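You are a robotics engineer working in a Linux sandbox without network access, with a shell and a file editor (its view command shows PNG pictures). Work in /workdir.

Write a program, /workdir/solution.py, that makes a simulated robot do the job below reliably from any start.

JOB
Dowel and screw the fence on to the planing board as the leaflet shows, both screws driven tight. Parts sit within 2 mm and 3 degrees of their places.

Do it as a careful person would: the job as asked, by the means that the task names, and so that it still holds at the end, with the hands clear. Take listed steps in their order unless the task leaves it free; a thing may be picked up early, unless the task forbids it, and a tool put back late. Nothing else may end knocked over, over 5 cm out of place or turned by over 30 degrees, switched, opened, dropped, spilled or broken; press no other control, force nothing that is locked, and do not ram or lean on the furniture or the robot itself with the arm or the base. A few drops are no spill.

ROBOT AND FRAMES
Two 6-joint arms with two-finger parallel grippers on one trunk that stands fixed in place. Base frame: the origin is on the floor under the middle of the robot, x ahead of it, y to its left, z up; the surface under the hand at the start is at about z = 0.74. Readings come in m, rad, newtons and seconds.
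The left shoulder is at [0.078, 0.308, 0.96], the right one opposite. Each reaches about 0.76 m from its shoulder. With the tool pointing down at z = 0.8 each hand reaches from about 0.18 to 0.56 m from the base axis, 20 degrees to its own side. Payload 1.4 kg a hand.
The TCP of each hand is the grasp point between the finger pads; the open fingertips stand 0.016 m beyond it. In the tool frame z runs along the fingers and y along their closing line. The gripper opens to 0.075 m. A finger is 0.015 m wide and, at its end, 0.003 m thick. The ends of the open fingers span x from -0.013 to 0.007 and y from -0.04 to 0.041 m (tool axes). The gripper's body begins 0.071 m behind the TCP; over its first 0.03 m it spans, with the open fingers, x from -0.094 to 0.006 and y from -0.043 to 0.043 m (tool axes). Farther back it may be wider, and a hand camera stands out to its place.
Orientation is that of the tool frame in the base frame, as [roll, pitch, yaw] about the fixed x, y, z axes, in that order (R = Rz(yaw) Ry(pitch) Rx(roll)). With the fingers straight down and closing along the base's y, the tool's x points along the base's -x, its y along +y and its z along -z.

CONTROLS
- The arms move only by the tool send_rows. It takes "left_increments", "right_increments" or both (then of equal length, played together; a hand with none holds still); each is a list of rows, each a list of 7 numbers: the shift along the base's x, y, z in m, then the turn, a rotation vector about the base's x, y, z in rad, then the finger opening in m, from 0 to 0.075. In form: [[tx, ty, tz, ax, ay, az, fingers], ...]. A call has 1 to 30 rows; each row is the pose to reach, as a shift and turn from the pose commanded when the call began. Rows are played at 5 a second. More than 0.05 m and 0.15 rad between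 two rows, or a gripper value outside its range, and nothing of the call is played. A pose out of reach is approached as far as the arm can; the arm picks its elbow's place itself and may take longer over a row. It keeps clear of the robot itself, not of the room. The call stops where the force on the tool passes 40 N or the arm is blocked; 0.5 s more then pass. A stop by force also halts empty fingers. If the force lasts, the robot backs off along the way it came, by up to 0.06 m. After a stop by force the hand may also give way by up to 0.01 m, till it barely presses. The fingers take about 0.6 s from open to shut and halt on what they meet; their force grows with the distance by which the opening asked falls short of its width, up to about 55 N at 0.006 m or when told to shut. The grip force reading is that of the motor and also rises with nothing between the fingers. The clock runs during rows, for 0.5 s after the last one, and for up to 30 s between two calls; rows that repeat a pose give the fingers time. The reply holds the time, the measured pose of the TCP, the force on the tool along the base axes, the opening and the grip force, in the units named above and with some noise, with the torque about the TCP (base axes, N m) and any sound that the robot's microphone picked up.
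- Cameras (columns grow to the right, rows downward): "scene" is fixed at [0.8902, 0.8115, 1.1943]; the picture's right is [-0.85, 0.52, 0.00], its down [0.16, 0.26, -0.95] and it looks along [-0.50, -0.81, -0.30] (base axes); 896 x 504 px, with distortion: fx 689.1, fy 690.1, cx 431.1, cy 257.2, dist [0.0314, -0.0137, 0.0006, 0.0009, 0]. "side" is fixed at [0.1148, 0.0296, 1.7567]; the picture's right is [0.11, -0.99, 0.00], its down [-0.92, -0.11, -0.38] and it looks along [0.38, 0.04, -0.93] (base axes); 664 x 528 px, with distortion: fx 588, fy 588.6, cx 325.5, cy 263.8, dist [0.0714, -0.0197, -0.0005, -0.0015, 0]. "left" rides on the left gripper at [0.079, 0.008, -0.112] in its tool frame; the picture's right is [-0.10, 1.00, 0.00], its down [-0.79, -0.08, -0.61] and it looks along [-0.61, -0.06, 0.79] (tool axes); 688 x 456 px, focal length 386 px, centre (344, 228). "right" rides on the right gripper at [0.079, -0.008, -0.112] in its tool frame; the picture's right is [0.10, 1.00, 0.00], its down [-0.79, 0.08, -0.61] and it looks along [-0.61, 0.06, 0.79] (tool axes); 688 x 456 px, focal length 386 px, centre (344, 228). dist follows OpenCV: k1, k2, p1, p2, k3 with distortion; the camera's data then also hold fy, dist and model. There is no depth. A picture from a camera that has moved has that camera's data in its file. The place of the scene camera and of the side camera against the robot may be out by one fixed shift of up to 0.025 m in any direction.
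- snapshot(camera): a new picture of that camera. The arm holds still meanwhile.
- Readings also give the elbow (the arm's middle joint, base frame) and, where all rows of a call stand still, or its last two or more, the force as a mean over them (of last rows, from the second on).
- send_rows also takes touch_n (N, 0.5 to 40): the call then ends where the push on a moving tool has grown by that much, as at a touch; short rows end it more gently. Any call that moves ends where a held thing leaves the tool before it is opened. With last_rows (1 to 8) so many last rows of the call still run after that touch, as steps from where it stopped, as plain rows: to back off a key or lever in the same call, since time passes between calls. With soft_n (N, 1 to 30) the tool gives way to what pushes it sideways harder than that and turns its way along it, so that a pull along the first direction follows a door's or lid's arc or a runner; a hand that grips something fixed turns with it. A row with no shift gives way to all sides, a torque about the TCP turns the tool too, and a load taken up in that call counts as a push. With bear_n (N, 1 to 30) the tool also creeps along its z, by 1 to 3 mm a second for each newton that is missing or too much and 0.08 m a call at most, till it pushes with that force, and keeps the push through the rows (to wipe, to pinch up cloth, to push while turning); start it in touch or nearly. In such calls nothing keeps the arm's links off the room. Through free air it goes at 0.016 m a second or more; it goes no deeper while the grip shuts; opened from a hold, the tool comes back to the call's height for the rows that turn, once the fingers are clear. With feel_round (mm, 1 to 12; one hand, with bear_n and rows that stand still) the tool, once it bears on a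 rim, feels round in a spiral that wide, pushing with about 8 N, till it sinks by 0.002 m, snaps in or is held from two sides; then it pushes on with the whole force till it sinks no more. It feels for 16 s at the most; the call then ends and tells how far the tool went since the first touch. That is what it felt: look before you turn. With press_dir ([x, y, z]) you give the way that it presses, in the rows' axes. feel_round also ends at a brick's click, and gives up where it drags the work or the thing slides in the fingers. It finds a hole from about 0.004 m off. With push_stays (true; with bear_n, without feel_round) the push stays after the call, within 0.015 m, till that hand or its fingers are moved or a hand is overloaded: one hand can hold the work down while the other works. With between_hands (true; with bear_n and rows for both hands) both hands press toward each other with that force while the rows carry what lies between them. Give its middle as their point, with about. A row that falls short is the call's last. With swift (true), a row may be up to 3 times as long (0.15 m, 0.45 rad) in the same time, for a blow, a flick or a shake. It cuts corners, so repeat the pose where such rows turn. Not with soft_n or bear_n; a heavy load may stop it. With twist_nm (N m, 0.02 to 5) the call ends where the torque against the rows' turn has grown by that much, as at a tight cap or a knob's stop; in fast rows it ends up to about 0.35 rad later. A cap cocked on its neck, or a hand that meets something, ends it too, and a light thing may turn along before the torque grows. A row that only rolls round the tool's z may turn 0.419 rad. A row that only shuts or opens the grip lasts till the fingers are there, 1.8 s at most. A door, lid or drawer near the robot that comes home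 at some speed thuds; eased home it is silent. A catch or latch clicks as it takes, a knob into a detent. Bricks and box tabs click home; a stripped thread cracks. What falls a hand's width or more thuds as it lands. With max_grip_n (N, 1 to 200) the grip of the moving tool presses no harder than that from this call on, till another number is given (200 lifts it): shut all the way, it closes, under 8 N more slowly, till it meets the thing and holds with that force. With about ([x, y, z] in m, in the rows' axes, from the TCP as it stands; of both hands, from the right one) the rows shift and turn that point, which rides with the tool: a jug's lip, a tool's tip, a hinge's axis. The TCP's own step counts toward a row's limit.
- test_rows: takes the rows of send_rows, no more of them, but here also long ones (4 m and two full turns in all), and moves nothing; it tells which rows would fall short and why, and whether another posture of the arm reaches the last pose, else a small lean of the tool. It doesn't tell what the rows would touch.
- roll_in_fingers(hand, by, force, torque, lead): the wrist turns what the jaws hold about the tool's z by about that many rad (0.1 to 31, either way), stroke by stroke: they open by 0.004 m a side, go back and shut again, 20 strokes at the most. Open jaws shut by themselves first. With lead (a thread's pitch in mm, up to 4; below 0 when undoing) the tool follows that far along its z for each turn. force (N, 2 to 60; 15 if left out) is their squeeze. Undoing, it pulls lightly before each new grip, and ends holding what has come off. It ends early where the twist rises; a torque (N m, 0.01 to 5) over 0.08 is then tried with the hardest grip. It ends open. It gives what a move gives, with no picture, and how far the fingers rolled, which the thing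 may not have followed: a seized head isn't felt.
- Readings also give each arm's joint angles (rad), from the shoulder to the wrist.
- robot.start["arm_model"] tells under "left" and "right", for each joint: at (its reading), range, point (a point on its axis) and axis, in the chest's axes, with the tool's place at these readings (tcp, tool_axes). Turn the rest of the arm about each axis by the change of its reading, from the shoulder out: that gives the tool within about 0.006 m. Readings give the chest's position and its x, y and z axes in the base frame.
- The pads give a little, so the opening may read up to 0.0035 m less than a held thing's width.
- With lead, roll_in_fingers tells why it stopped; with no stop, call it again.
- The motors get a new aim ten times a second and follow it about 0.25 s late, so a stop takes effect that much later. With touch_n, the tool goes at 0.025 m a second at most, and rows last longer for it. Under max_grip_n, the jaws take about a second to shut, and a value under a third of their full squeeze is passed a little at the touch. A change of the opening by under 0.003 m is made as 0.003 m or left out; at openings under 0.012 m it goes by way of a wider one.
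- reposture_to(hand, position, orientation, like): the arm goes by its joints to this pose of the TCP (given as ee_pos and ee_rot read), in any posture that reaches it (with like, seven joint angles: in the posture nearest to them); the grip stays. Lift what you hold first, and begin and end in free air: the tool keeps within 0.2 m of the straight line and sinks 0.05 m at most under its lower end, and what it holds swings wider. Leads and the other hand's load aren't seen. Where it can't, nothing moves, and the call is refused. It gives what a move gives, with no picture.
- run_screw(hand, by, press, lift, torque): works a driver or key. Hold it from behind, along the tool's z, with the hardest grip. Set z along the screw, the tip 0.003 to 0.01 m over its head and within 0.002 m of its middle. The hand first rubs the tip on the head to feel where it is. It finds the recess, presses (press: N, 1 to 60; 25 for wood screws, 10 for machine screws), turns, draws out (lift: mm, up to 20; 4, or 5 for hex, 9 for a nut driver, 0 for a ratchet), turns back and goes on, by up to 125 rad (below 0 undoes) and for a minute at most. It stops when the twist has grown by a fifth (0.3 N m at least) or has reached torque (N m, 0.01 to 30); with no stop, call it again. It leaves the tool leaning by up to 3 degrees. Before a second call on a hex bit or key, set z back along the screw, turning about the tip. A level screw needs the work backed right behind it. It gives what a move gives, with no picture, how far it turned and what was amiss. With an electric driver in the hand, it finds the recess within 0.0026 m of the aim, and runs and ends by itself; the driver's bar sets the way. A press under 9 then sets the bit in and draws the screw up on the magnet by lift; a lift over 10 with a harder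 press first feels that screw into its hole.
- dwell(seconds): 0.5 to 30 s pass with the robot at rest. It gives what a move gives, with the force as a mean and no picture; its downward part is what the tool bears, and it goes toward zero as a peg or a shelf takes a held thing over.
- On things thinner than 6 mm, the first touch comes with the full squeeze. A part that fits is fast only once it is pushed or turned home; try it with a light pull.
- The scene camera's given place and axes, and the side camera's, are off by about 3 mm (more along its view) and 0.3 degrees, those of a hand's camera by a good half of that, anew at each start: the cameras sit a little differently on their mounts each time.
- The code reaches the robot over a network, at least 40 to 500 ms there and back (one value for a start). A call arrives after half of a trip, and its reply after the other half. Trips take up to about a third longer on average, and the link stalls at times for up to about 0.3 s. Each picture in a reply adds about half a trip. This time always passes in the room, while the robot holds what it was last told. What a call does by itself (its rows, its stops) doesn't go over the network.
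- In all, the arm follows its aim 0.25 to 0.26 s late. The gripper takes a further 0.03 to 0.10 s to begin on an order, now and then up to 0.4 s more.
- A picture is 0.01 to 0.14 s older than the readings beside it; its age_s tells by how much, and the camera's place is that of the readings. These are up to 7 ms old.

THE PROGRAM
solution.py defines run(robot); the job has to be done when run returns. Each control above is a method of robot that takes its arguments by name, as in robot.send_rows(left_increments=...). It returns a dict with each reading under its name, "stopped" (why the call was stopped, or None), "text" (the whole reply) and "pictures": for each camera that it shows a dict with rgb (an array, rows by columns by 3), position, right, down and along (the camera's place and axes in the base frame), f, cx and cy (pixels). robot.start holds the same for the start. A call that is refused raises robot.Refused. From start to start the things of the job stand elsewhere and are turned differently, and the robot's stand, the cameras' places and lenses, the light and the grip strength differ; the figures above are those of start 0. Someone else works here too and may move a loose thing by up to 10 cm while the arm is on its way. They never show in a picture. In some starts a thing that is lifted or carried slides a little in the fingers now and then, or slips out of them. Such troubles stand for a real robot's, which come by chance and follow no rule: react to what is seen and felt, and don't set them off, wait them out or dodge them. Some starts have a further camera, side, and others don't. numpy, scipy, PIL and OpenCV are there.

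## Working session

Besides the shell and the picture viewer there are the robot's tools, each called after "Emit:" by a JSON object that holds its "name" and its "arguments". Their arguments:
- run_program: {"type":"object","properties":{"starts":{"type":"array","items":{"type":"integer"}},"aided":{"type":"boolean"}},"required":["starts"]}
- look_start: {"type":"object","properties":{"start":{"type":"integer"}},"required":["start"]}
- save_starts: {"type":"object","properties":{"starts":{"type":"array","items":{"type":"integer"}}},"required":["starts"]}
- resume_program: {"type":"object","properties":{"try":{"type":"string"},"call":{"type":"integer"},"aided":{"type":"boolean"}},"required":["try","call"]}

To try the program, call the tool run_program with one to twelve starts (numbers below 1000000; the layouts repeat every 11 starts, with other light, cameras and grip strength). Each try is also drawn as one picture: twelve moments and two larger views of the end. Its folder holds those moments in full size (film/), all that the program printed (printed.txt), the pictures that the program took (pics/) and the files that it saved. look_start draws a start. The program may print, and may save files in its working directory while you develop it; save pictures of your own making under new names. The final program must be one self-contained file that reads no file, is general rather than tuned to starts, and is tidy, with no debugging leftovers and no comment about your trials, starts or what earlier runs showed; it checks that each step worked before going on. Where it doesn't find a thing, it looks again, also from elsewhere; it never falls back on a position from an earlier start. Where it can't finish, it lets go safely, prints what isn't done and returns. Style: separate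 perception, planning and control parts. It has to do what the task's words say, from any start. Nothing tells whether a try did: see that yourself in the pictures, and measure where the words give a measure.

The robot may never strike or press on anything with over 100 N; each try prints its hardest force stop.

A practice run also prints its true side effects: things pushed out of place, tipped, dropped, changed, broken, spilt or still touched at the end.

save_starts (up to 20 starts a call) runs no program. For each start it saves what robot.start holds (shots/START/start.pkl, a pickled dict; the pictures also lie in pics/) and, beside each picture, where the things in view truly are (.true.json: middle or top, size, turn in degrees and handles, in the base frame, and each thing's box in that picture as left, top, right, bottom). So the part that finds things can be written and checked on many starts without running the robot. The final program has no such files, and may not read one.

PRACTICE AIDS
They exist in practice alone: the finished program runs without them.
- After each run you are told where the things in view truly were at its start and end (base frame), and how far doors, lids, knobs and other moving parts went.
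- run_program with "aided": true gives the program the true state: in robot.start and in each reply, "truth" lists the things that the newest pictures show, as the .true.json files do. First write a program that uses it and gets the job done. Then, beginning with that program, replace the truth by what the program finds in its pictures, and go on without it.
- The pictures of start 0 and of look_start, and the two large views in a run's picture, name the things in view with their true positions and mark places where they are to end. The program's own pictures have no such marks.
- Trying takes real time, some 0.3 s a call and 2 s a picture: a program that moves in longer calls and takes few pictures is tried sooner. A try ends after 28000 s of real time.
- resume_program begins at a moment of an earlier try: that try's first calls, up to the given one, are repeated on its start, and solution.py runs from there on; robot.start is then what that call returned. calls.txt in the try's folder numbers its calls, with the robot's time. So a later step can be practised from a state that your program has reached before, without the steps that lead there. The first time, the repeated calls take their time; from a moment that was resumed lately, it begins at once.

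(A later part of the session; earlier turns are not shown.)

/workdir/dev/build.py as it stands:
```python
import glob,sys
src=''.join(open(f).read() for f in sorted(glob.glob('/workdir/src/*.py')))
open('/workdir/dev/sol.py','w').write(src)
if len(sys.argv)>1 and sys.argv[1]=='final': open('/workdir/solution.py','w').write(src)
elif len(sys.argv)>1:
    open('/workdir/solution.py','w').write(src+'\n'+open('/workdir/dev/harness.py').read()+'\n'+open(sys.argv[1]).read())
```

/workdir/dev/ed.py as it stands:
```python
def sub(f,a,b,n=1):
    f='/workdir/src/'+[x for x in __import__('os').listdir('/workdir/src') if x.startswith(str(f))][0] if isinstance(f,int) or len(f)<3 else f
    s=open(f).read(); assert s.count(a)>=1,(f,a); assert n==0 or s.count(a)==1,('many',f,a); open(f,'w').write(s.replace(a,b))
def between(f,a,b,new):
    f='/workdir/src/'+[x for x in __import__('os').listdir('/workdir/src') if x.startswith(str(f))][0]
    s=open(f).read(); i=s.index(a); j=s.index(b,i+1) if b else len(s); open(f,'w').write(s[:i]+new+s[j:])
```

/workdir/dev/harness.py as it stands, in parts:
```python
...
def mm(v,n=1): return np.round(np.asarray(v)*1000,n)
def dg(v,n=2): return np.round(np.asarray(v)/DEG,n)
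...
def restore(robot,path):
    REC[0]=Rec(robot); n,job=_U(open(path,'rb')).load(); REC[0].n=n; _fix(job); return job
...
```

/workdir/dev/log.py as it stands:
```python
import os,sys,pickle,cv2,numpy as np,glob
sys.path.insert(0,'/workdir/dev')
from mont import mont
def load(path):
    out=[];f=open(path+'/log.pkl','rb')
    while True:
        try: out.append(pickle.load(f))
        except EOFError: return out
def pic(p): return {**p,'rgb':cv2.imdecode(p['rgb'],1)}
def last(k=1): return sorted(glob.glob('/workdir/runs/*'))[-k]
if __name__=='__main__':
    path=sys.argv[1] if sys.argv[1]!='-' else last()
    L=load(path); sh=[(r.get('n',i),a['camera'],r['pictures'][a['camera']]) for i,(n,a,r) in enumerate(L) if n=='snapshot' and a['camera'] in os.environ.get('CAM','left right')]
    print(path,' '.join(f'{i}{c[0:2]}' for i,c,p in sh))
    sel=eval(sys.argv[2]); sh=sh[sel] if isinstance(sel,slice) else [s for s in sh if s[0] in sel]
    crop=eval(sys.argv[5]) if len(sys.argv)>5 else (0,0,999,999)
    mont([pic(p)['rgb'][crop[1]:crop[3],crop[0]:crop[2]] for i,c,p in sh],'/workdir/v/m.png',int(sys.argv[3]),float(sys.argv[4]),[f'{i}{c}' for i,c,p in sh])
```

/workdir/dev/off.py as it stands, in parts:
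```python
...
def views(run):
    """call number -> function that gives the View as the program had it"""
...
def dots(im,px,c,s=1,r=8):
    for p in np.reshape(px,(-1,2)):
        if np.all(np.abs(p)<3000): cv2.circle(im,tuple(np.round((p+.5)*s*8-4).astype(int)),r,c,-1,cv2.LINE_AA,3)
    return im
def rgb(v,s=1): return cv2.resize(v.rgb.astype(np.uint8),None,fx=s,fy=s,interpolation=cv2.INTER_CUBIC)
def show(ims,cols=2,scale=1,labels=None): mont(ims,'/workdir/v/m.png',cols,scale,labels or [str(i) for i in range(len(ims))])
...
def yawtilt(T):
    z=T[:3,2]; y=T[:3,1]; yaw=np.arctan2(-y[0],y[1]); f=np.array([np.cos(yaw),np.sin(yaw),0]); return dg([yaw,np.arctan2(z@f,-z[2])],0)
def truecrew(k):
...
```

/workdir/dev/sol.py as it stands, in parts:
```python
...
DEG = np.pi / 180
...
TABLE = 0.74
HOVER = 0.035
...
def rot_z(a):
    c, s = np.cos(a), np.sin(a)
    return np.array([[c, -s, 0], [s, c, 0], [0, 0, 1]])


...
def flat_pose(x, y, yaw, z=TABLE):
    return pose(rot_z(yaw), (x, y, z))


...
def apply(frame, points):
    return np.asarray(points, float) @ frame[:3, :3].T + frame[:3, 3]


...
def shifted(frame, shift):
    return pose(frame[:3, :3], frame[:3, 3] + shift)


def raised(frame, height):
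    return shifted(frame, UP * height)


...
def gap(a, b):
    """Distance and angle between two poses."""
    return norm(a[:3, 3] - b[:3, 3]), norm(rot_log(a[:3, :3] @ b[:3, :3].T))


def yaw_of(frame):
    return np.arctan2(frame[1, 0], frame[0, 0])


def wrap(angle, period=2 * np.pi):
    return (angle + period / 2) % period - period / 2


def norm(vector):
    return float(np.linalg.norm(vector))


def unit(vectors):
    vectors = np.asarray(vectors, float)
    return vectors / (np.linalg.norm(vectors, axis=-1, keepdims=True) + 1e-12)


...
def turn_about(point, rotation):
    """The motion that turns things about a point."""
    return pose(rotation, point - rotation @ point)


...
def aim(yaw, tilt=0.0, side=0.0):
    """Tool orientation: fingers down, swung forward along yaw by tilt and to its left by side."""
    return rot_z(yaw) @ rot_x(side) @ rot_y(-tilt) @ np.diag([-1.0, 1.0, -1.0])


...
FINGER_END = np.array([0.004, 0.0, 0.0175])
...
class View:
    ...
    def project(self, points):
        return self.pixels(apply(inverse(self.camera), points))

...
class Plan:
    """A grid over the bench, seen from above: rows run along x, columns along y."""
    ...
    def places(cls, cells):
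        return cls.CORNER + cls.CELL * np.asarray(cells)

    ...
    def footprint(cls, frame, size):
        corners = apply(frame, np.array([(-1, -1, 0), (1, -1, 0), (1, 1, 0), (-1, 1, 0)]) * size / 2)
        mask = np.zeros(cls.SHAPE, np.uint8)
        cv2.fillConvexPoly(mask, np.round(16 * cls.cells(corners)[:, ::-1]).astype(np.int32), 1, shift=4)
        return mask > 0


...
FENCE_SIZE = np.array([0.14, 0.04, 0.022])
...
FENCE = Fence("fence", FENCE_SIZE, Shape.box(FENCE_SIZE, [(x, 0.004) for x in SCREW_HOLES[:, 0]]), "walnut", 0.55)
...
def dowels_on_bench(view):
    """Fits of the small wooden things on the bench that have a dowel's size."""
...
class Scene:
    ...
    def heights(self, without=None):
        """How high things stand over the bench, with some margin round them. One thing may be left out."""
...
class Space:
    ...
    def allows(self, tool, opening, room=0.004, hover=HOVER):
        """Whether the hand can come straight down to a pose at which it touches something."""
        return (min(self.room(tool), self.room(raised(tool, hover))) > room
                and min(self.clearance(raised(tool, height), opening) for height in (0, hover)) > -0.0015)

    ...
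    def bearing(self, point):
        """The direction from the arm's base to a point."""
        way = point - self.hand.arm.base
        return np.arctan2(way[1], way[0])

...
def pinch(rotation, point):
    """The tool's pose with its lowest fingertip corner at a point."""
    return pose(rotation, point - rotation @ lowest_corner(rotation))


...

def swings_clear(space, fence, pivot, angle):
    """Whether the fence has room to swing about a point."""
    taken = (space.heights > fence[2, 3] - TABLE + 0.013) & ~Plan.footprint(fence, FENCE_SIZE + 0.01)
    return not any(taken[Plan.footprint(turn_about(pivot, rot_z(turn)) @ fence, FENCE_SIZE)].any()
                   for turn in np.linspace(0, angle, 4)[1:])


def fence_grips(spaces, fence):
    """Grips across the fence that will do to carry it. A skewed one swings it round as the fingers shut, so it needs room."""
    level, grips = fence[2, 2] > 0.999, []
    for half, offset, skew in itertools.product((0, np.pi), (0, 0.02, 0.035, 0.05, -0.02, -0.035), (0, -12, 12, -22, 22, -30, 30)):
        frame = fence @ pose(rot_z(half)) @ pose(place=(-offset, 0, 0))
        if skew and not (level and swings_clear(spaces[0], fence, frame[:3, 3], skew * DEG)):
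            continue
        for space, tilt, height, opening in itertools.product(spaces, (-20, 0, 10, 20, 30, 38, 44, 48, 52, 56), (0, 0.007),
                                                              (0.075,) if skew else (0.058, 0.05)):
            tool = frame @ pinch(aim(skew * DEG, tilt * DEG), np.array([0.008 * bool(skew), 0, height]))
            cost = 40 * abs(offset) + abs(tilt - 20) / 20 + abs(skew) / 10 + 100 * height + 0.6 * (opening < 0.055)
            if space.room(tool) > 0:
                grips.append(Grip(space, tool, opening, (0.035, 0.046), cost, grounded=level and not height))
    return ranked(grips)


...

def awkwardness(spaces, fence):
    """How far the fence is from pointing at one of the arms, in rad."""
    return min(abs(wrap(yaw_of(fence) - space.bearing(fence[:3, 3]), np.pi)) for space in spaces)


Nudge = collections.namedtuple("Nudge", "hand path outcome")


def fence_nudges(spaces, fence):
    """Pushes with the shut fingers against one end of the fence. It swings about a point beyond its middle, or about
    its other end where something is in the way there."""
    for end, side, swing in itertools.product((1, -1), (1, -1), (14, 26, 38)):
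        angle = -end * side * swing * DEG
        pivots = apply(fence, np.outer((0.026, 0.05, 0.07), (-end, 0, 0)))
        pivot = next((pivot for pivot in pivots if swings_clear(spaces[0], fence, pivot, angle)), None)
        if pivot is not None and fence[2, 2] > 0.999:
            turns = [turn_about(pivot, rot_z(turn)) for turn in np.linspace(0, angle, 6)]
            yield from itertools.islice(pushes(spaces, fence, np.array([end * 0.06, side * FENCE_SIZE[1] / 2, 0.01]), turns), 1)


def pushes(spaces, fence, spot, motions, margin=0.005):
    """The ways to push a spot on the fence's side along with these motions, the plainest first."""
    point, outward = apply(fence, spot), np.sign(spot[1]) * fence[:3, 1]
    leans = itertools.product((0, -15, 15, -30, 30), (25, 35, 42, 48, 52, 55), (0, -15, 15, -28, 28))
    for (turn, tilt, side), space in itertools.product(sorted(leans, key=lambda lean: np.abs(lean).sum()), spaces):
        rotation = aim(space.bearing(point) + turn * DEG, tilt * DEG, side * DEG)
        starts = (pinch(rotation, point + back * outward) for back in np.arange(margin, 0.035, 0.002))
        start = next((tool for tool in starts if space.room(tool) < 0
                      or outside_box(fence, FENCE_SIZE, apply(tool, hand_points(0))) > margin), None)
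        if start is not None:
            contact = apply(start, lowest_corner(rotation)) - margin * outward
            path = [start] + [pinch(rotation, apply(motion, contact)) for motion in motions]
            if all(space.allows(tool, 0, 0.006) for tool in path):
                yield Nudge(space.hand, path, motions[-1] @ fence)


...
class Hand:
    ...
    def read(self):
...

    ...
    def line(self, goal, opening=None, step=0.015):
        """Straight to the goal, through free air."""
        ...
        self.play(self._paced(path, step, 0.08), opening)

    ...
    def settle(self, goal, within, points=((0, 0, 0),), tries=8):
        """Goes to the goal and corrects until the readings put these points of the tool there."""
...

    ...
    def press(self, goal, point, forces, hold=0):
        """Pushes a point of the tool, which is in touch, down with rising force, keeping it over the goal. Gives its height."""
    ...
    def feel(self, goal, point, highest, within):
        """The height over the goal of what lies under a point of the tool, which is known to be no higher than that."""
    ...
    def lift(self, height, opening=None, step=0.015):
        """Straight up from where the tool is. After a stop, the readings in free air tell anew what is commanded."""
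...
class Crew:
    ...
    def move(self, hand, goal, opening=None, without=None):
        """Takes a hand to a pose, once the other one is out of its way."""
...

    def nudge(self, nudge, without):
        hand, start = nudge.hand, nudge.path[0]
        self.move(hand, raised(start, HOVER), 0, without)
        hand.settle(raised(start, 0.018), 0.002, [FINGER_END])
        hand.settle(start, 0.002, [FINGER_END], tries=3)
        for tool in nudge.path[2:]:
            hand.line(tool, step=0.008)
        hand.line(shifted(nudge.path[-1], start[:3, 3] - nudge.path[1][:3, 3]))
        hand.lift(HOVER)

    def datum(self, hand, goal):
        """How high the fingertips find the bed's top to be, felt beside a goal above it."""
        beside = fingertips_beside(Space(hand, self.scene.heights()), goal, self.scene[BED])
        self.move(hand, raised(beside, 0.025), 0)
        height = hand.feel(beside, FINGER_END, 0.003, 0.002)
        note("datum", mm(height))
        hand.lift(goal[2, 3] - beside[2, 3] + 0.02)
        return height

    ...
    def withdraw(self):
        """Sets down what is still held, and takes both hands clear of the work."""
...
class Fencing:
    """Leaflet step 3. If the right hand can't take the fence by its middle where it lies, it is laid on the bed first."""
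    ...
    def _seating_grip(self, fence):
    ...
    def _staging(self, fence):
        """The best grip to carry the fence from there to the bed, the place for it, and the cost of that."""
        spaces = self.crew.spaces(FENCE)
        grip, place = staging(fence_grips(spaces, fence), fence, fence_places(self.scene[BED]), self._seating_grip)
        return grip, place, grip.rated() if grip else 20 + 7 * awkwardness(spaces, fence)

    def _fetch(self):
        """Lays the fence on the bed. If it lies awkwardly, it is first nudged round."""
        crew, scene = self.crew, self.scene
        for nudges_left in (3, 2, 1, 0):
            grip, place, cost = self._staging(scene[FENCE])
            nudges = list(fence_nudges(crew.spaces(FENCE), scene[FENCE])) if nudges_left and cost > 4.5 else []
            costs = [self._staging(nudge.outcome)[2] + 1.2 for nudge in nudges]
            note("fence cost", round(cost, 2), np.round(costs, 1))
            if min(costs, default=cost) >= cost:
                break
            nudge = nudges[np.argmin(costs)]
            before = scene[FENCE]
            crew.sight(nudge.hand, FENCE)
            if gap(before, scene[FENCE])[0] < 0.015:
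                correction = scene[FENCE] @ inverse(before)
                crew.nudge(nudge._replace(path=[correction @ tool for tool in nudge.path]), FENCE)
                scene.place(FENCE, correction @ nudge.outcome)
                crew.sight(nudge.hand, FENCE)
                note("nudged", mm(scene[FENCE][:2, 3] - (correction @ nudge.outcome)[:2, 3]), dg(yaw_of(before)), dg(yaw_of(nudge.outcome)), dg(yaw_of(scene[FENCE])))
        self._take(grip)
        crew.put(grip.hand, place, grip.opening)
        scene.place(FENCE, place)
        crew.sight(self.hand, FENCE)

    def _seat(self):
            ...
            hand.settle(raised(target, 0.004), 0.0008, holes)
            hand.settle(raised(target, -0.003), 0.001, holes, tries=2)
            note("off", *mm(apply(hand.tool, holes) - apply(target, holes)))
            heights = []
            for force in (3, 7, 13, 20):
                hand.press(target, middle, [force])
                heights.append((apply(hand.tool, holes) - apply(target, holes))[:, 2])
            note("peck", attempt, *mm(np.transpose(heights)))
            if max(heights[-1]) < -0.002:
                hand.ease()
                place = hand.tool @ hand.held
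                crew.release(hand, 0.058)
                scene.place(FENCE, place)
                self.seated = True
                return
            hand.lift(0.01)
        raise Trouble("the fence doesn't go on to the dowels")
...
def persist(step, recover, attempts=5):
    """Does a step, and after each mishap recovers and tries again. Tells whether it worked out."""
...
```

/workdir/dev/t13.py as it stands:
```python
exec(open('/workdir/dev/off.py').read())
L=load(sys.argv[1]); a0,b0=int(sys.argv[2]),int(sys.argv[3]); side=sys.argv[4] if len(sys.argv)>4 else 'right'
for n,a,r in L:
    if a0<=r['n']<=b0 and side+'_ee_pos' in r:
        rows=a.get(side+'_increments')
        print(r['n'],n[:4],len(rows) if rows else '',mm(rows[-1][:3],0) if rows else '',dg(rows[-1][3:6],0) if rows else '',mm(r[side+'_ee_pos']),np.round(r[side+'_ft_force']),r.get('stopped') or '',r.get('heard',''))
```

```bash
cd /workdir && cat > dev/t33.py <<'EOF'
import sys,glob,pickle,numpy as np
for run in sorted(sum((glob.glob(f'runs/{r}_start*') for r in sys.argv[1:]),[])):
    f=open(run+'/log.pkl','rb'); last={}; out=[]
    while True:
        try: n,a,r=pickle.load(f)
        except EOFError: break
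        for t in r.get('truth',[]) or []:
            if not any(k in t['name'] for k in ('fence','bed','stand','wooden dowel','tool block')) or 'centre' not in t: continue
            c=np.array(t['centre']); L=last.setdefault(t['name'],[])
            if 'dowel' in t['name']:
                if c[2]>.7445: continue
                if all(np.linalg.norm(c-u[0])>.012 for u in L):
                    if len(L)>=2:
                        u=min(L[:2],key=lambda u:np.linalg.norm(c-u[0])); out.append(f"#{r['n']} dowel {u[0][:2]}->{c[:2]} d{np.linalg.norm(c-u[0])*1000:.0f} yaw{(t['yaw']-u[1]+90)%180-90:.0f}")
                    L.append((c,t['yaw']))
                continue
            if L and abs(c[2]-L[0][0][2])<.001 and np.linalg.norm(c-L[-1][0])>.015 and len(L)<2:
                out.append(f"#{r['n']} {t['name'][-5:]} {L[-1][0][:2]}->{c[:2]} d{np.linalg.norm(c-L[-1][0])*1000:.0f} yaw{(t['yaw']-L[-1][1]+90)%180-90:.0f}"); L.append((c,t['yaw']))
            if not L: L.append((c,t['yaw']))
    print(run[5:],' | '.join(out))
EOF
python3 dev/t33.py 052 055 056
```

```text
052_start22 #809 h bed [ 0.449 -0.182]->[ 0.484 -0.048] d138 yaw-18 | #809 stand [0.429 0.079]->[0.423 0.116] d37 yaw-6
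052_start23 #307 fence [0.652 0.048]->[0.643 0.067] d21 yaw-16
052_start25 #375 fence [0.678 0.076]->[0.632 0.049] d53 yaw2
052_start26 
052_start27 #907 h bed [ 0.433 -0.188]->[ 0.418 -0.19 ] d15 yaw-3
052_start28 
052_start29 #207 fence [0.657 0.101]->[0.617 0.141] d57 yaw-3
052_start30 #241 fence [0.635 0.087]->[0.639 0.155] d68 yaw-12
052_start31 #215 dowel [ 0.624 -0.034]->[ 0.578 -0.038] d46 yaw25
052_start32 #115 dowel [ 0.719 -0.066]->[ 0.732 -0.065] d13 yaw6
052_start35 #220 fence [ 0.658 -0.045]->[ 0.678 -0.045] d20 yaw18
055_start36 
055_start37 
055_start38 
055_start39 #322 fence [0.648 0.022]->[0.633 0.018] d16 yaw-3
055_start40 
055_start41 
055_start42 #223 fence [0.773 0.116]->[0.771 0.1  ] d16 yaw13
055_start43 #159 dowel [ 0.719 -0.066]->[ 0.863 -0.064] d144 yaw10 | #160 dowel [ 0.719 -0.066]->[ 0.949 -0.062] d230 yaw10
055_start44 
055_start45 #227 fence [0.652 0.048]->[0.643 0.066] d20 yaw-15
055_start46 #32 h bed [ 0.498 -0.112]->[ 0.461 -0.062] d62 yaw0
056_start47 
056_start48 
056_start49 
056_start50 #278 fence [0.648 0.022]->[0.632 0.022] d16 yaw14
056_start51 
056_start52 
056_start53 #176 dowel [ 0.624 -0.034]->[ 0.608 -0.039] d17 yaw6 | #331 fence [0.773 0.116]->[0.77  0.098] d18 yaw14
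056_start54 
056_start55 
056_start56 
056_start57 #251 fence [ 0.658 -0.045]->[ 0.719 -0.086] d73 yaw11
```

```bash
cd /workdir && cat > /tmp/e.py <<'EOF'
exec(open('/workdir/dev/ed.py').read())
between(30,'def awkwardness(spaces, fence):','def fence_nudges(spaces, fence):','''def awkwardness(spaces, fence):
    """A cost for how far off the fence lies from an arm, and how far from pointing at it."""
    return min(7 * abs(wrap(yaw_of(fence) - space.bearing(fence[:3, 3]), np.pi))
               + 150 * max(0.0, norm((fence[:3, 3] - space.hand.arm.base)[:2]) - 0.64) for space in spaces)


Nudge = collections.namedtuple("Nudge", "hand path outcome dragging")


def fence_drags(spaces, fence, stroke=0.035):
    """Strokes that drag the fence toward an arm. The shut fingers hook over its far edge, or else bear on its top, where
    they slip a good deal. The hand is rolled, which lets it lie flatter and reach farther."""
    for space, along in itertools.product(spaces, (0, 0.045, -0.045)):
        middle = apply(fence, (along, 0, FENCE_SIZE[2]))
        inward = unit((space.hand.arm.base - middle) * (1, 1, 0))
        if fence[2, 2] < 0.999 or not stays_clear(space, fence, [shifted(fence, inward * stroke * share) for share in (0.5, 1)]):
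            continue
        edge = FENCE_SIZE[1] / 2 / max(0.5, abs(inward @ fence[:3, 1]))
        for (beyond, gain), tilt, roll in itertools.product(((edge + 0.008, 0.8), (edge - 0.008, 0.35), (0, 0.3)),
                                                            (45, 52, 58, 63), (-70, 70, -90, 90)):
            start = pinch(aim(space.bearing(middle), tilt * DEG) @ rot_z(roll * DEG), middle - inward * beyond)
            path = [start, shifted(start, inward * stroke)]
            if all(space.allows(raised(tool, -0.004), 0) for tool in path):
                yield Nudge(space.hand, path, shifted(fence, inward * stroke * gain), True)
                break


''')
between(30,'def swings_clear(space, fence, pivot, angle):','def fence_grips(spaces, fence):','''def stays_clear(space, fence, places):
    """Whether the fence has room to slide to these places."""
    taken = (space.heights > fence[2, 3] - TABLE + 0.013) & ~Plan.footprint(fence, FENCE_SIZE + 0.01)
    return not any(taken[Plan.footprint(place, FENCE_SIZE)].any() for place in places)


def swings_clear(space, fence, pivot, angle):
    return stays_clear(space, fence, [turn_about(pivot, rot_z(turn)) @ fence for turn in np.linspace(0, angle, 4)[1:]])


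''')
sub(30,'yield Nudge(space.hand, path, motions[-1] @ fence)','yield Nudge(space.hand, path, motions[-1] @ fence, False)')
sub(50,'20 + 7 * awkwardness(spaces, fence)','20 + awkwardness(spaces, fence)')
sub(50,'''        for nudges_left in (3, 2, 1, 0):
            grip, place, cost = self._staging(scene[FENCE])
            nudges = list(fence_nudges(crew.spaces(FENCE), scene[FENCE])) if nudges_left and cost > 4.5 else []
''','''        for nudges_left in range(6, -1, -1):
            grip, place, cost = self._staging(scene[FENCE])
            spaces = crew.spaces(FENCE)
            nudges = [*fence_nudges(spaces, scene[FENCE]), *fence_drags(spaces, scene[FENCE])] if nudges_left and cost > 4.5 else []
''')
sub(50,'If it lies awkwardly, it is first nudged round.','If it lies awkwardly, it is first nudged round or dragged nearer.')
between(45,'    def nudge(self, nudge, without):','    def datum(self, hand, goal):','''    def nudge(self, nudge, without):
        hand, start = nudge.hand, nudge.path[0]
        self.move(hand, raised(start, HOVER), 0, without)
        if nudge.dragging:
            hand.feel(start, FINGER_END, 0.008, 0.002)
            height = hand.press(start, FINGER_END, [5])
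            hand.line(raised(nudge.path[-1], height - 0.001), step=0.006)
        else:
            hand.settle(raised(start, 0.018), 0.002, [FINGER_END])
            hand.settle(start, 0.002, [FINGER_END], tries=3)
            for tool in nudge.path[2:]:
                hand.line(tool, step=0.008)
            hand.line(shifted(nudge.path[-1], start[:3, 3] - nudge.path[1][:3, 3]))
        hand.lift(HOVER)

''')
EOF
python3 /tmp/e.py && cat > dev/t34.py <<'EOF'
exec(open('/workdir/dev/off.py').read())
rng=np.random.default_rng(int(sys.argv[1]))
for it in range(int(sys.argv[2])):
    k=int(rng.integers(11)); crew=truecrew(k); S=crew.scene; S.dowels=[]; S.filled={0,1}; F=Fencing(crew); f0=S[FENCE]
    for _ in range(50):
        a=rng.uniform(0,6.3); d=rng.uniform(.04,.1); f=flat_pose(f0[0,3]+d*np.cos(a),f0[1,3]+d*np.sin(a),yaw_of(f0)+rng.uniform(-.35,.35))
        if f[0,3]<.8 and not (S.heights(FENCE)[Plan.footprint(f,FENCE_SIZE+.006)]>.01).any(): break
    else: continue
    S.place(FENCE,f); out=[]; t0=time.time()
    if F._seating_grip(f): print(k,mm(f[:2,3],0),dg(yaw_of(f),0),'direct'); continue
    for left in range(8,-1,-1):
        grip,place,cost=F._staging(S[FENCE]); sp=crew.spaces(FENCE)
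        N=[*fence_nudges(sp,S[FENCE]),*fence_drags(sp,S[FENCE])] if left and cost>4.5 else []
        C=[F._staging(n.outcome)[2]+1.2 for n in N]
        if min(C,default=cost)>=cost: break
        n=N[np.argmin(C)]; out.append(f"{cost:.1f}{'D' if n.dragging else 'N'}{n.hand.side[0]}{mm(gap(n.outcome,S[FENCE])[0],0):.0f}"); S.place(FENCE,n.outcome)
    print(k,mm(f[:2,3],0),dg(yaw_of(f),0),*out,'OK' if grip else 'FAIL',round(cost,1),'t',round(time.time()-t0),flush=True)
EOF
(timeout 500 python3 dev/t34.py 1 40 > /tmp/a1.txt 2>&1 &) ; timeout 500 python3 dev/t34.py 2 40 > /tmp/a2.txt 2>&1; sleep 5; cat /tmp/a1.txt /tmp/a2.txt
```

```text
5 [708.  45.] 8.0 5.8Nr12 OK 3.2 t 11
5 [664. -13.] -17.0 4.8Nr12 OK 2.6 t 13
4 [624.   6.] -23.0 OK 2.3 t 1
8 [732.  77.] -171.0 5.1Dl28 OK 3.4 t 10
3 [631.  71.] -170.0 OK 2.1 t 1
5 [675. -17.] 7.0 OK 2.7 t 1
4 [557.  50.] -40.0 OK 1.0 t 1
0 [632. 110.] -179.0 22.4Dr28 OK 1.5 t 4
7 [659.  52.] 19.0 OK 4.1 t 1
5 [626. -21.] -22.0 OK 3.5 t 1
6 [664.  64.] -75.0 4.7Nl17 OK 2.0 t 13
8 [696.  17.] 179.0 4.9Nr12 OK 3.2 t 11
6 [727.  26.] -80.0 39.2Dl28 8.2Nl17 OK 3.8 t 20
3 [708.  28.] 174.0 OK 3.9 t 1
7 [691.   9.] -8.0 OK 4.3 t 1
7 [736.  59.] 21.0 8.8Nl17 OK 3.9 t 9
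0 [660. -18.] -166.0 OK 2.8 t 1
7 [689. 155.] -1.0 OK 3.4 t 1
0 [665.  78.] 161.0 OK 2.0 t 1
7 [700. 146.] 3.0 OK 2.8 t 1
5 [653.  -2.] -12.0 OK 4.3 t 1
7 [625. 135.] -6.0 OK 1.3 t 1
4 [708.  49.] -10.0 OK 3.3 t 1
3 [683.   0.] -158.0 OK 3.8 t 1
10 [592. -25.] 180.0 direct
7 [742.  96.] 0.0 4.6Dl28 OK 3.1 t 8
9 [727. 158.] -38.0 OK 4.5 t 1
7 [726. 108.] 25.0 6.6Nl17 OK 2.8 t 8
8 [635.  20.] 168.0 OK 3.2 t 1
3 [712.  53.] 177.0 OK 3.6 t 1
4 [651. -10.] -28.0 OK 2.3 t 1
10 [582. -10.] 167.0 OK 2.3 t 1
5 [614.  65.] -21.0 OK 1.4 t 1
4 [577.  28.] -11.0 OK 1.3 t 1
8 [722. 132.] -178.0 OK 3.0 t 1
2 [ 670. -116.] -93.0 7.2Nr17 OK 3.3 t 10
6 [679.  96.] -86.0 6.0Nl17 OK 2.2 t 11
0 [589.  16.] -170.0 OK 1.7 t 1
10 [673.   7.] -179.0 OK 3.7 t 1
3 [725.  83.] 179.0 OK 3.7 t 1
9 [706.  66.] -51.0 OK 4.1 t 1
2 [711. -26.] -91.0 38.1Nr12 9.3Nl17 OK 4.6 t 29
3 [688.  18.] -158.0 OK 4.3 t 1
6 [689.  54.] -74.0 6.2Nl12 OK 2.7 t 12
5 [708.  -4.] -14.0 5.6Nl17 OK 3.6 t 10
7 [691.  40.] 14.0 6.0Nr17 OK 2.5 t 10
6 [596.  14.] -105.0 OK 2.4 t 1
3 [758.  96.] -177.0 OK 5.1 t 5
2 [691. -99.] -78.0 33.6Dl28 8.5Nr17 4.5Nr17 OK 2.4 t 26
9 [702.  68.] -42.0 OK 3.3 t 1
3 [709. 103.] -162.0 OK 4.1 t 1
2 [712.  -6.] -97.0 38.5Dr28 34.3Nr17 OK 3.6 t 22
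6 [700.  11.] -81.0 9.0Nl17 OK 4.2 t 12
6 [608.   7.] -97.0 OK 3.7 t 1
5 [670.  19.] -18.0 OK 3.3 t 1
10 [662. -20.] 151.0 OK 2.6 t 1
7 [733.  50.] 18.0 8.6Nl17 OK 3.9 t 9
2 [751. -13.] -92.0 44.2Dr12 42.4Dr28 38.2Nr12 10.0Nl17 OK 4.7 t 36
10 [655.  20.] -172.0 OK 3.4 t 1
0 [727.  45.] -177.0 4.8Dl28 OK 3.5 t 8
1 [747.  30.] 46.0 40.8Nr17 6.2Nl12 OK 4.3 t 16
7 [715. 137.] 10.0 OK 3.0 t 1
5 [629. -29.] -20.0 OK 3.4 t 1
6 [684.  74.] -86.0 6.8Nl17 OK 2.3 t 11
0 [618. -62.] -160.0 direct
10 [614.   0.] 157.0 OK 2.0 t 1
1 [700. -37.] 37.0 OK 4.1 t 1
0 [660. -61.] -163.0 OK 2.0 t 1
10 [568. -22.] 152.0 OK 1.4 t 1
2 [657. -88.] -89.0 7.2Nr17 OK 3.2 t 9
5 [601.  71.] -22.0 OK 1.3 t 1
3 [628.  84.] -163.0 OK 2.1 t 1
7 [750. 108.] 24.0 7.7Nl12 OK 4.0 t 7
6 [672.  65.] -92.0 6.8Nl17 OK 2.3 t 12
3 [776.  71.] -155.0 41.9Dl12 10.5Dl28 7.5Nl12 OK 4.5 t 18
6 [650.  98.] -92.0 5.2Nl17 OK 1.8 t 14
4 [574.  14.] -32.0 OK 1.3 t 1
2 [714. -69.] -91.0 36.5Dr28 9.8Nr17 OK 3.4 t 16
1 [724.  21.] 42.0 36.7Nr17 OK 4.7 t 16
2 [656.   4.] -110.0 6.2Nl17 OK 3.2 t 6
```

```bash
cd /workdir && cat > dev/e20.py <<'EOF'
@guarded
def run(robot):
    job=restore(robot,'/workdir/runs/056_start57/dowel2.pkl'); crew=job.crew
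    print(persist(job.F.fit,job.F.recover)); crew.withdraw()
EOF
python3 dev/build.py dev/e20.py; W=170 dev/n runs/056_start53 | sed -n '/CHECKPOINT dowel1/,/CHECKPOINT dowel2/p' | grep -v -e " bed [0-9]" | head -30;  W=170 dev/n runs/056_start53 | head -8
```

```text
129 CHECKPOINT dowel1
129 clock 194.9
129 dowel [627.4 -39.8 744] right cost 2.1
131 seen [6.4 3.2 0] -3.76
136 take right height 4.0 width 0.0
139 TROUBLE the grip missed take:2043 < _fetch:2180 < _staged:2152 < fit:2138 < persist:2697
149 dowel [627.3 -36.6 744] right cost 2.1
151 seen [5.8 -2 0] -0.76
156 take right height 4.2 width 0.0
159 TROUBLE the grip missed take:2043 < _fetch:2180 < _staged:2152 < fit:2138 < persist:2697
169 dowel [625.1 -35.5 744] right cost 2.1
171 seen [4.2 -1.7 0] 1.74
176 take right height 4.7 width 0.0
179 TROUBLE the grip missed take:2043 < _fetch:2180 < _staged:2152 < fit:2138 < persist:2697
189 dowel [614 -45.6 744] left cost 1.12
192 seen [-2.9 0.9 0] -0.64
201 take left height 1.5 width 6.6
208 put 2.0
215 match 0.84 [0.84, 0.51, 0.48] 0.23
215 on bed [-8.5 28 28] -0.0
222 take right height 3.8 width 6.2
227 held 7.4 [1.5 0] 0.126
234 surface 3.9
240 off [-0.3 -0.4 -2.7]
241 peck 0 3 3.4
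242 peck 0 7 6.6
251 datum 3.1
267 home 10.7 off [0.8 0.3] 38
278 home 3.0 off [-1.3 -1] 38
288 home 3.6 off [1.5 -0.2] 38
30 sightings 10 misfit 90 marks 1 tips ['left', 'right'] ('bed', 444.0, -73.0, -5.0) ('block', 608.0, -274.0, -0.0) ('fence', 776.0, 110.0, -38.0) ('stand', 470.0, 120.0,
30 CHECKPOINT findingtheparts
30 clock 54.3
30 dowel [560.2 173.5 744] left cost 1.03
32 seen [0.5 -2.4 0] 0.0
37 take left height 2.3 width 6.4
44 put 2.4
51 match 0.82 [0.82, 0.51, 0.56] 0.25
```

Emit:
{"name": "resume_program", "arguments": {"try": "056_start57", "call": 247, "aided": true}}

```text
start 57: the program ran to its end; ended at 888 s after 350 calls; force stops 1, the hardest at 40 N; side effects: none; picture: runs/059_start57/film.png
truly, at the start (base frame, m): rebated birch bed middle [0.498, -0.112, 0.752], turned 92.0 degrees; walnut fence middle [0.658, -0.045, 0.751], turned -97.0 degrees; wooden dowel middle [0.386, 0.113, 0.744], turned -49.0 degrees; wooden dowel middle [0.625, 0.141, 0.744], turned 142.0 degrees; wood screw middle [0.504, 0.104, 0.763], turned 8.0 degrees; wood screw middle [0.533, 0.108, 0.763], turned 8.0 degrees; electric cross screwdriver middle [0.617, -0.321, 0.899], turned 0.0 degrees; walnut peg middle [0.455, 0.371, 0.765], turned 90.0 degrees; walnut peg middle [0.455, 0.339, 0.765], turned 90.0 degrees; way bar (green end pushed in: it drives in; red: o middle [0.617, -0.326, 0.848], slid to 0.005 (shut -0.005, open 0.005); walnut peg middle [0.455, 0.307, 0.765], turned 90.0 degrees; peg block middle [0.455, 0.323, 0.751], turned -90.0 degrees; electric cross screwdriver shaft middle [0.617, -0.32, 0.795], turned to 0.0 degrees (shut 0.0, open 360.0); walnut peg middle [0.455, 0.275, 0.765], turned 90.0 degrees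; screw stand middle [0.489, 0.102, 0.756], turned 8.0 degrees; tool block middle [0.66, -0.32, 0.775], turned 0.0 degrees
truly, at the end (base frame, m): rebated birch bed middle [0.501, -0.006, 0.752], turned 94.0 degrees; walnut fence middle [0.532, -0.089, 0.783], turned -176.0 degrees; wooden dowel middle [0.479, -0.093, 0.763], turned 134.0 degrees; wooden dowel middle [0.585, -0.085, 0.763], turned 148.0 degrees; wood screw middle [0.503, 0.159, 0.763], turned 2.0 degrees; wood screw middle [0.533, 0.16, 0.763], turned 3.0 degrees; walnut peg middle [0.455, 0.371, 0.765], turned 90.0 degrees; walnut peg middle [0.455, 0.339, 0.765], turned 90.0 degrees; walnut peg middle [0.455, 0.307, 0.765], turned 90.0 degrees; peg block middle [0.455, 0.323, 0.751], turned -90.0 degrees; walnut peg middle [0.455, 0.275, 0.765], turned 90.0 degrees; electric cross screwdriver middle [0.617, -0.321, 0.899], turned 0.0 degrees; way bar (green end pushed in: it drives in; red: o middle [0.617, -0.326, 0.848], slid to 0.005 (shut -0.005, open 0.005); screw stand middle [0.488, 0.158, 0.756], turned 3.0 degrees; electric cross screwdriver shaft middle [0.617, -0.32, 0.795], turned to 0.0 degrees (shut 0.0, open 360.0); slotted stile middle [0.575, 0.21, 0.756], turned 1.0 degrees
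truly, parts that move: way bar (green end pushed in: it drives in; red: o slides from -5 (shut) to 5 (open) mm: 5 at the start, 5 to 5 on the way, 5 at the end; electric cross screwdriver shaft turns from 0 (shut) to 360 (open) degrees: 0 at the start, 0 to 0 on the way, 0 at the end
Trouble: the bed is no longer where it was.
Trouble: the bed is no longer where it was.
Trouble: the bed is no longer where it was.
Trouble: the right arm's move was cut short (out of reach).
Trouble: the bed is no longer where it was.
False
```

```bash
cd /workdir && cut -c1-170 runs/059_start57/notes.txt | grep -v " bed [0-9]"
```

```text
247 fence cost 29.87 [ 7.3  6.2  4.7  8.2  7.2  9.   7.9  6.   6.9 28.3  8.7]
265 nudged [ 46.7 -32.8] 82.9 44.9 -85.34
265 fence cost 38.57 [42.4 39.  35.6 35.6 35.6 38.6]
280 nudged [-3.6  0.9] -85.34 -85.34 -88.46
280 fence cost 33.02 [36.9 11.2  8.9 33.4  8.7 30.1 13.6 30.1 10.7]
295 nudged [11.4 -0.6] -88.46 -114.46 -107.74
295 fence cost 34.52 [38.3 40.6 42.2  8.5  8.6 11. ]
311 nudged [20.7  8.8] -107.74 -107.74 -105.43
311 fence cost 33.4 [ 8.   5.5  4.7 37.2 39.5 40.5  8.1  8.1  8.1 10.4]
325 nudged [-0.9 -6.2] -105.43 -143.43 -118.85
325 fence cost 6.11 [ 4.9  4.2  4.  10.9 35.6 37.9  5.5  5.5  5.5  6.8]
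342 nudged [-7.1  1. ] -118.85 -156.85 -138.62
342 fence cost 2.94 []
344 fence right 2.0 115 117 [-1.7  1.7  0. ]
349 take right height 2.9 width 39.6
356 put 3.8
364 fence right 0.5 89 93 [0.4 0.6 0. ]
368 take right height 0.0 width 39.6
374 held fence 81 85 [-0.8  0.9 -0.2] [-0.04 -0.02 -0.09]
379 surface 1.3 [[1.4 0.9 1.5]
 [1.4 0.9 1. ]]
386 off [-0.   0.4 -2.5] [-0.   0.4 -2.3]
390 peck 0 [-3.5 -2.6 -2.9 -1.6] [-3.9 -3.1 -4.1 -4.3]
401 held fence 73 79 [-0.4 -0.2  0.4] [ 0.4  -2.13 -0.2 ]
401 TROUBLE the bed is no longer where it was sight_bed:1168 < _aim:2416 < _seat:2385 < fit:2312 < persist:2725
414 put 8.7
430 fence right 0.5 92 95 [-0.6  0.3  7.9]
434 take right height 0.0 width 39.6
445 held fence 75 79 [-1.1  1.2  0.7] [ 0.24 -2.77 -0.1 ]
445 TROUBLE the bed is no longer where it was sight_bed:1168 < _aim:2416 < _seat:2376 < fit:2312 < persist:2725
454 put 8.7
470 fence right 0.5 92 93 [-2.3 -1.2  8. ]
476 take right height 0.0 width 39.6
487 held fence 73 78 [-0.1  1.   0.6] [ 0.29 -2.43 -0.15]
501 surface -9.1 [[ -3.    2.9  -8.2]
 [ -3.    2.9 -10. ]]
513 off [-2.1  1.9  0.5] [-2.1  2.3  0. ]
517 peck 0 [-0.3 -0.6 -0.4  1.3] [-0.5 -0.7 -0.4  2.7]
528 held fence 74 77 [-0.8 -0.1 -0.4] [ 0.28 -1.1  -0.26]
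528 TROUBLE the bed is no longer where it was sight_bed:1168 < _aim:2416 < _seat:2385 < fit:2312 < persist:2725
543 put 8.3
544 TROUBLE the right arm's move was cut short (out of reach) play:1765 < release:2125 < put:2075 < free:2113 < recover:2318
557 fence right 0.5 90 91 [-3.  -1.   8.1]
570 take right height 0.0 width 39.6
581 held fence 81 84 [-0.9  0.5  0.6] [ 0.56 -2.74 -0.05]
581 TROUBLE the bed is no longer where it was sight_bed:1168 < _aim:2416 < _seat:2376 < fit:2312 < persist:2725
592 put 9.1
```

```bash
cd /workdir && grep -a -h "peck [0-9]* \[" runs/05[256]_start*/notes.txt runs/04*_start*/notes.txt | cut -c1-100 | head -70
```

```text
87 peck 0 [3.2 4.7 6.5]
201 peck 0 [3.  6.1 7.8]
277 peck 0 [-3.1 -3.4 -4.7 -6.3] [-3.  -3.2 -4.3 -5.5]
81 peck 0 [4.2 6.2 6.4]
196 peck 0 [-0.6 -0.3]
209 peck 1 [5.1 6.9 7.2]
364 peck 0 [-2.7 -3.5 -4.8 -6.8] [-2.5 -3.1 -4.2 -5.5]
82 peck 0 [3.  3.9 5.3]
169 peck 0 [-0.5 -0.2]
179 peck 1 [-0.4  0.3]
187 peck 2 [0.5 0. ]
197 peck 3 [-0.1 -0.2]
207 peck 4 [-0.6 -0. ]
216 peck 5 [-0.4 -0. ]
223 peck 6 [-0.2 -0.1]
233 peck 7 [ 0.3 -0.1]
245 peck 8 [-0.5 -0.1]
252 peck 9 [-0.8  0.1]
266 peck 10 [ 0.2 -0.1]
273 peck 11 [0.3 0.5]
281 peck 12 [-0.1  0.1]
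293 peck 13 [0.3 0.1]
300 peck 14 [0.4 0.2]
308 peck 15 [3.7 7.6 7. ]
456 peck 0 [-3.8 -4.1 -4.2 -4.8] [-3.1 -3.4 -2.6 -2. ]
481 peck 1 [-6.2 -7.5 -7.4 -6.2] [-7.  -8.  -7.3 -3.9]
82 peck 0 [1.6 2.6 3.5]
181 peck 0 [4.8 5.5 9.2]
336 peck 0 [-3.2 -4.3 -5.7 -6.3] [-3.1 -4.4 -4.9 -5. ]
79 peck 0 [2.1 3.4 6.5]
180 peck 0 [3.1 4.8 7.4]
1115 peck 0 [-3.1 -3.8 -5.9 -7.7] [-3.8 -3.9 -5.8 -6.7]
86 peck 0 [-0.   0.2]
98 peck 1 [3.4 5.4 7.2]
184 peck 0 [2.9 4.1 3.7]
353 peck 0 [-3.3 -4.  -4.2 -4.6] [-3.4 -3.5 -3.1 -3.6]
85 peck 0 [3.2 4.9 6.3]
167 peck 0 [3.9 5.  5.6]
274 peck 0 [-2.4 -3.1 -4.  -5.5] [-2.5 -2.7 -3.1 -3.9]
77 peck 0 [2.6 3.3 3.8]
170 peck 0 [4.  5.9 8.8]
297 peck 0 [-2.6 -3.3 -4.1 -6.4] [-2.2 -2.6 -3.4 -5.3]
83 peck 0 [5.  6.6 8.7]
281 peck 0 [1.8 3.3 6. ]
75 peck 0 [2.2 2.4 2.9]
175 peck 0 [-0.3  0.3]
186 peck 1 [4.  4.5 5. ]
312 peck 0 [-2.8 -3.4 -5.2 -7.3] [-2.3 -2.9 -4.2 -5.8]
79 peck 0 [3.3 3.6 3. ]
169 peck 0 [3.3 5.5 4.9]
76 peck 0 [6.  8.3 9.3]
79 peck 0 [3.8 6.6 8.6]
168 peck 0 [-0.8 -0.1]
181 peck 1 [4.5 5.5 7.1]
264 peck 0 [-2.4 -2.5 -4.7 -6.3] [-2.6 -2.6 -4.4 -5.8]
77 peck 0 [3.2 4.9 6.6]
174 peck 0 [3.2 5.6 8.9]
346 peck 0 [-2.5 -3.  -4.5 -5.8] [-2.9 -3.2 -4.4 -5.3]
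87 peck 0 [3.5 3.4 3.7]
187 peck 0 [3.2 5.1 6.1]
384 peck 0 [-3.2 -3.6 -4.6 -4.8] [-2.7 -3.1 -3.  -3.3]
78 peck 0 [3.8 4.7 5.7]
189 peck 0 [3.5 5.2 4.8]
366 peck 0 [-2.4 -3.5 -3.9 -5. ] [-2.3 -3.  -2.8 -3.7]
78 peck 0 [4.9 5.4 5.3]
185 peck 0 [-0.4 -0.1]
202 peck 1 [-0.2  0.3]
210 peck 2 [0.2 0.3]
219 peck 3 [-0.3  0.5]
226 peck 4 [0.7 0.5]
```

View /workdir/runs/059_start57/film.png

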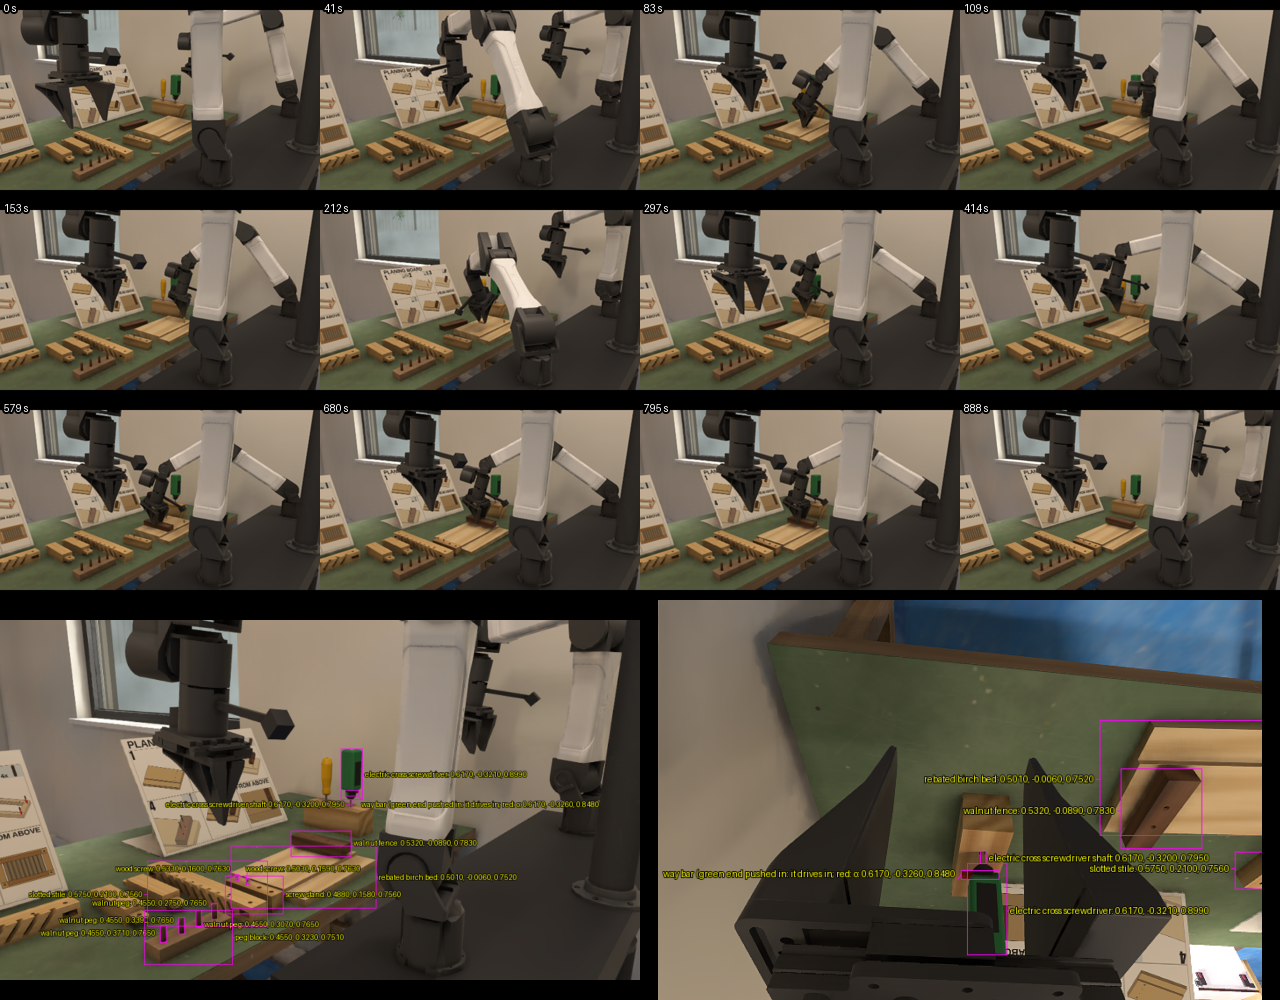

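```bash
cd /workdir && grep -a "peck [0-9]* \[.*\] \[" runs/05[256]_start*/notes.txt runs/04*_start*/notes.txt | sed 's/runs.//; s/.notes.txt//' | cut -c1-100 | sort -t'[' -k3 | head -60
```

```text
056_start49:325 peck 0 [-0.7 -1.3 -7.  -7.1] [-0.1 -0.4 -6.5 -6.2]
056_start51:335 peck 0 [-0.7 -0.9 -1.8 -5.4] [-0.3  0.2 -0.3 -3.9]
056_start50:335 peck 0 [-1.  -0.6 -0.2 -0.6] [-0.5  0.3  1.1  0.8]
056_start47:337 peck 0 [-1.3 -3.8 -5.1 -6.1] [-1.  -3.9 -4.6 -4.4]
052_start30:297 peck 0 [-2.6 -3.3 -4.1 -6.4] [-2.2 -2.6 -3.4 -5.3]
052_start32:312 peck 0 [-2.8 -3.4 -5.2 -7.3] [-2.3 -2.9 -4.2 -5.8]
055_start40:366 peck 0 [-2.4 -3.5 -3.9 -5. ] [-2.3 -3.  -2.8 -3.7]
056_start52:282 peck 0 [-2.7 -2.8 -4.4 -6.2] [-2.5 -2.4 -3.7 -5.6]
052_start29:274 peck 0 [-2.4 -3.1 -4.  -5.5] [-2.5 -2.7 -3.1 -3.9]
056_start54:363 peck 0 [-2.3 -3.2 -4.8 -6.7] [-2.5 -3.1 -4.2 -5.2]
052_start23:364 peck 0 [-2.7 -3.5 -4.8 -6.8] [-2.5 -3.1 -4.2 -5.5]
056_start56:281 peck 0 [-2.5 -3.8 -4.9 -6.7] [-2.5 -3.3 -4.3 -5.8]
055_start37:264 peck 0 [-2.4 -2.5 -4.7 -6.3] [-2.6 -2.6 -4.4 -5.8]
055_start39:384 peck 0 [-3.2 -3.6 -4.6 -4.8] [-2.7 -3.1 -3.  -3.3]
055_start41:344 peck 0 [-3.  -3.8 -5.  -6.6] [-2.7 -3.3 -4.6 -5.7]
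056_start48:290 peck 0 [-2.7 -3.5 -4.4 -5.9] [-2.7 -3.6 -4.  -5.1]
055_start38:346 peck 0 [-2.5 -3.  -4.5 -5.8] [-2.9 -3.2 -4.4 -5.3]
056_start55:313 peck 0 [-2.7 -3.3 -4.6 -6.3] [-2.9 -3.3 -4.4 -5.6]
052_start22:277 peck 0 [-3.1 -3.4 -4.7 -6.3] [-3.  -3.2 -4.3 -5.5]
055_start45:281 peck 0 [-3.1 -4.1 -5.1 -6.4] [-3.  -3.8 -4.3 -5.5]
056_start53:383 peck 0 [-2.8 -2.9 -5.  -6.2] [-3.1 -3.1 -4.6 -5.5]
052_start25:456 peck 0 [-3.8 -4.1 -4.2 -4.8] [-3.1 -3.4 -2.6 -2. ]
055_start44:286 peck 0 [-3.  -3.8 -5.1 -6.3] [-3.1 -3.4 -4.3 -5.3]
052_start26:336 peck 0 [-3.2 -4.3 -5.7 -6.3] [-3.1 -4.4 -4.9 -5. ]
052_start28:353 peck 0 [-3.3 -4.  -4.2 -4.6] [-3.4 -3.5 -3.1 -3.6]
056_start50:349 peck 1 [-3.3 -3.9 -4.7 -4.6] [-3.5 -4.  -4.  -4.2]
052_start27:1115 peck 0 [-3.1 -3.8 -5.9 -7.7] [-3.8 -3.9 -5.8 -6.7]
052_start25:481 peck 1 [-6.2 -7.5 -7.4 -6.2] [-7.  -8.  -7.3 -3.9]
```

```bash
cd /workdir && cat > /tmp/e.py <<'EOF'
exec(open('/workdir/dev/ed.py').read())
sub(50,'if max(heights[-1]) < -0.002:','if np.max(heights, 1).min() < -0.002:')
EOF
python3 /tmp/e.py; cat > dev/t35.py <<'EOF'
exec(open('/workdir/dev/off.py').read())
run='runs/056_start53'; V=views(run); ims=[]
L={r['n']:(n,a,r) for n,a,r in load(run)}
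for n in (131,151,171,192):
    v=V[n](); im=rgb(v,1); T=[t for t in L[n][2]['truth'] if 'dowel' in t['name'] and t['centre'][2]<.745]
    print(n,v.side,yawtilt(v.tool),dg(np.arcsin(v.tool[2,1]),0),mm(v.tool[:3,3]),mm(v.opening),[(t['centre'],t['yaw']) for t in T],[(mm(f.world[:3,3]),dg(yaw_of(f.world),0),f.share) for f in dowels_on_bench(v)])
    for t in T: dots(im,v.project(np.array(t['centre'])),(255,0,0),1,16)
    ims.append(im)
show(ims,2,1)
EOF
python3 dev/t35.py; python3 dev/t13.py runs/056_start53 131 140 | cut -c1-220
```

```text
131 right [17. 40.] -0.0 [625.7 -44.9 796.4] 46.0 [([0.624, -0.034, 0.744], 15.0)] [(array([633.7, -36.6, 744. ]), np.float64(-76.0), 0.7777777777777778)]
151 right [15. 40.] -0.0 [622.1 -39.5 793.9] 46.2 [([0.624, -0.034, 0.744], 15.0)] [(array([633.1, -38.5, 744. ]), np.float64(-76.0), 0.7777777777777778)]
171 right [19. 40.] -0.0 [620.  -41.5 792.7] 45.8 [([0.62, -0.034, 0.744], -159.0)] [(array([629.3, -37.3, 744. ]), np.float64(-69.0), 0.8055555555555556)]
192 left [-68.  53.] -0.0 [611.6 -30.4 791.4] 24.0 [([0.608, -0.039, 0.744], 21.0)] [(array([611.1, -44.7, 744. ]), np.float64(111.0), 0.8055555555555556)]
132 send 5 [  6.   7. -24.] [ 0. -0. -4.] [626.3 -27.7 773. ] [-4. -2.  1.]  
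133 send 2 [-3.  0. -8.] [-0.  1.  1.] [625.1 -27.1 766.8] [-7. -3.  1.]  
134 send 5 [ 3.  0. -8.] [ 0. -1. -1.] [628.7 -25.5 763.4] [-3. -1.  3.]  
135 send 2 [-8. -7. -6.] [-1.  2. -0.] [628.5 -27.  763.1] [-2. -1.  2.]  
136 send 8 [0. 0. 0.] [0. 0. 0.] [627.5 -26.5 763.2] [0. 0. 1.]  
137 send 4 [0. 0. 0.] [0. 0. 0.] [629.3 -33.9 763.8] [0. 0. 3.]  
138 send 2 [12. -2. 15.] [-0. -3. -1.] [631.  -36.2 765.3] [-4. -1.  1.]  
139 send 5 [ 3. -3. 41.] [-0. -0. -0.] [630.7 -38.  797.8] [-5. -3.  1.]  
140 send 28 [-329. -346.  186.] [ -4.  33. -13.] [ 304.4 -382.5  989.5] [-1.  2. -2.]  
```

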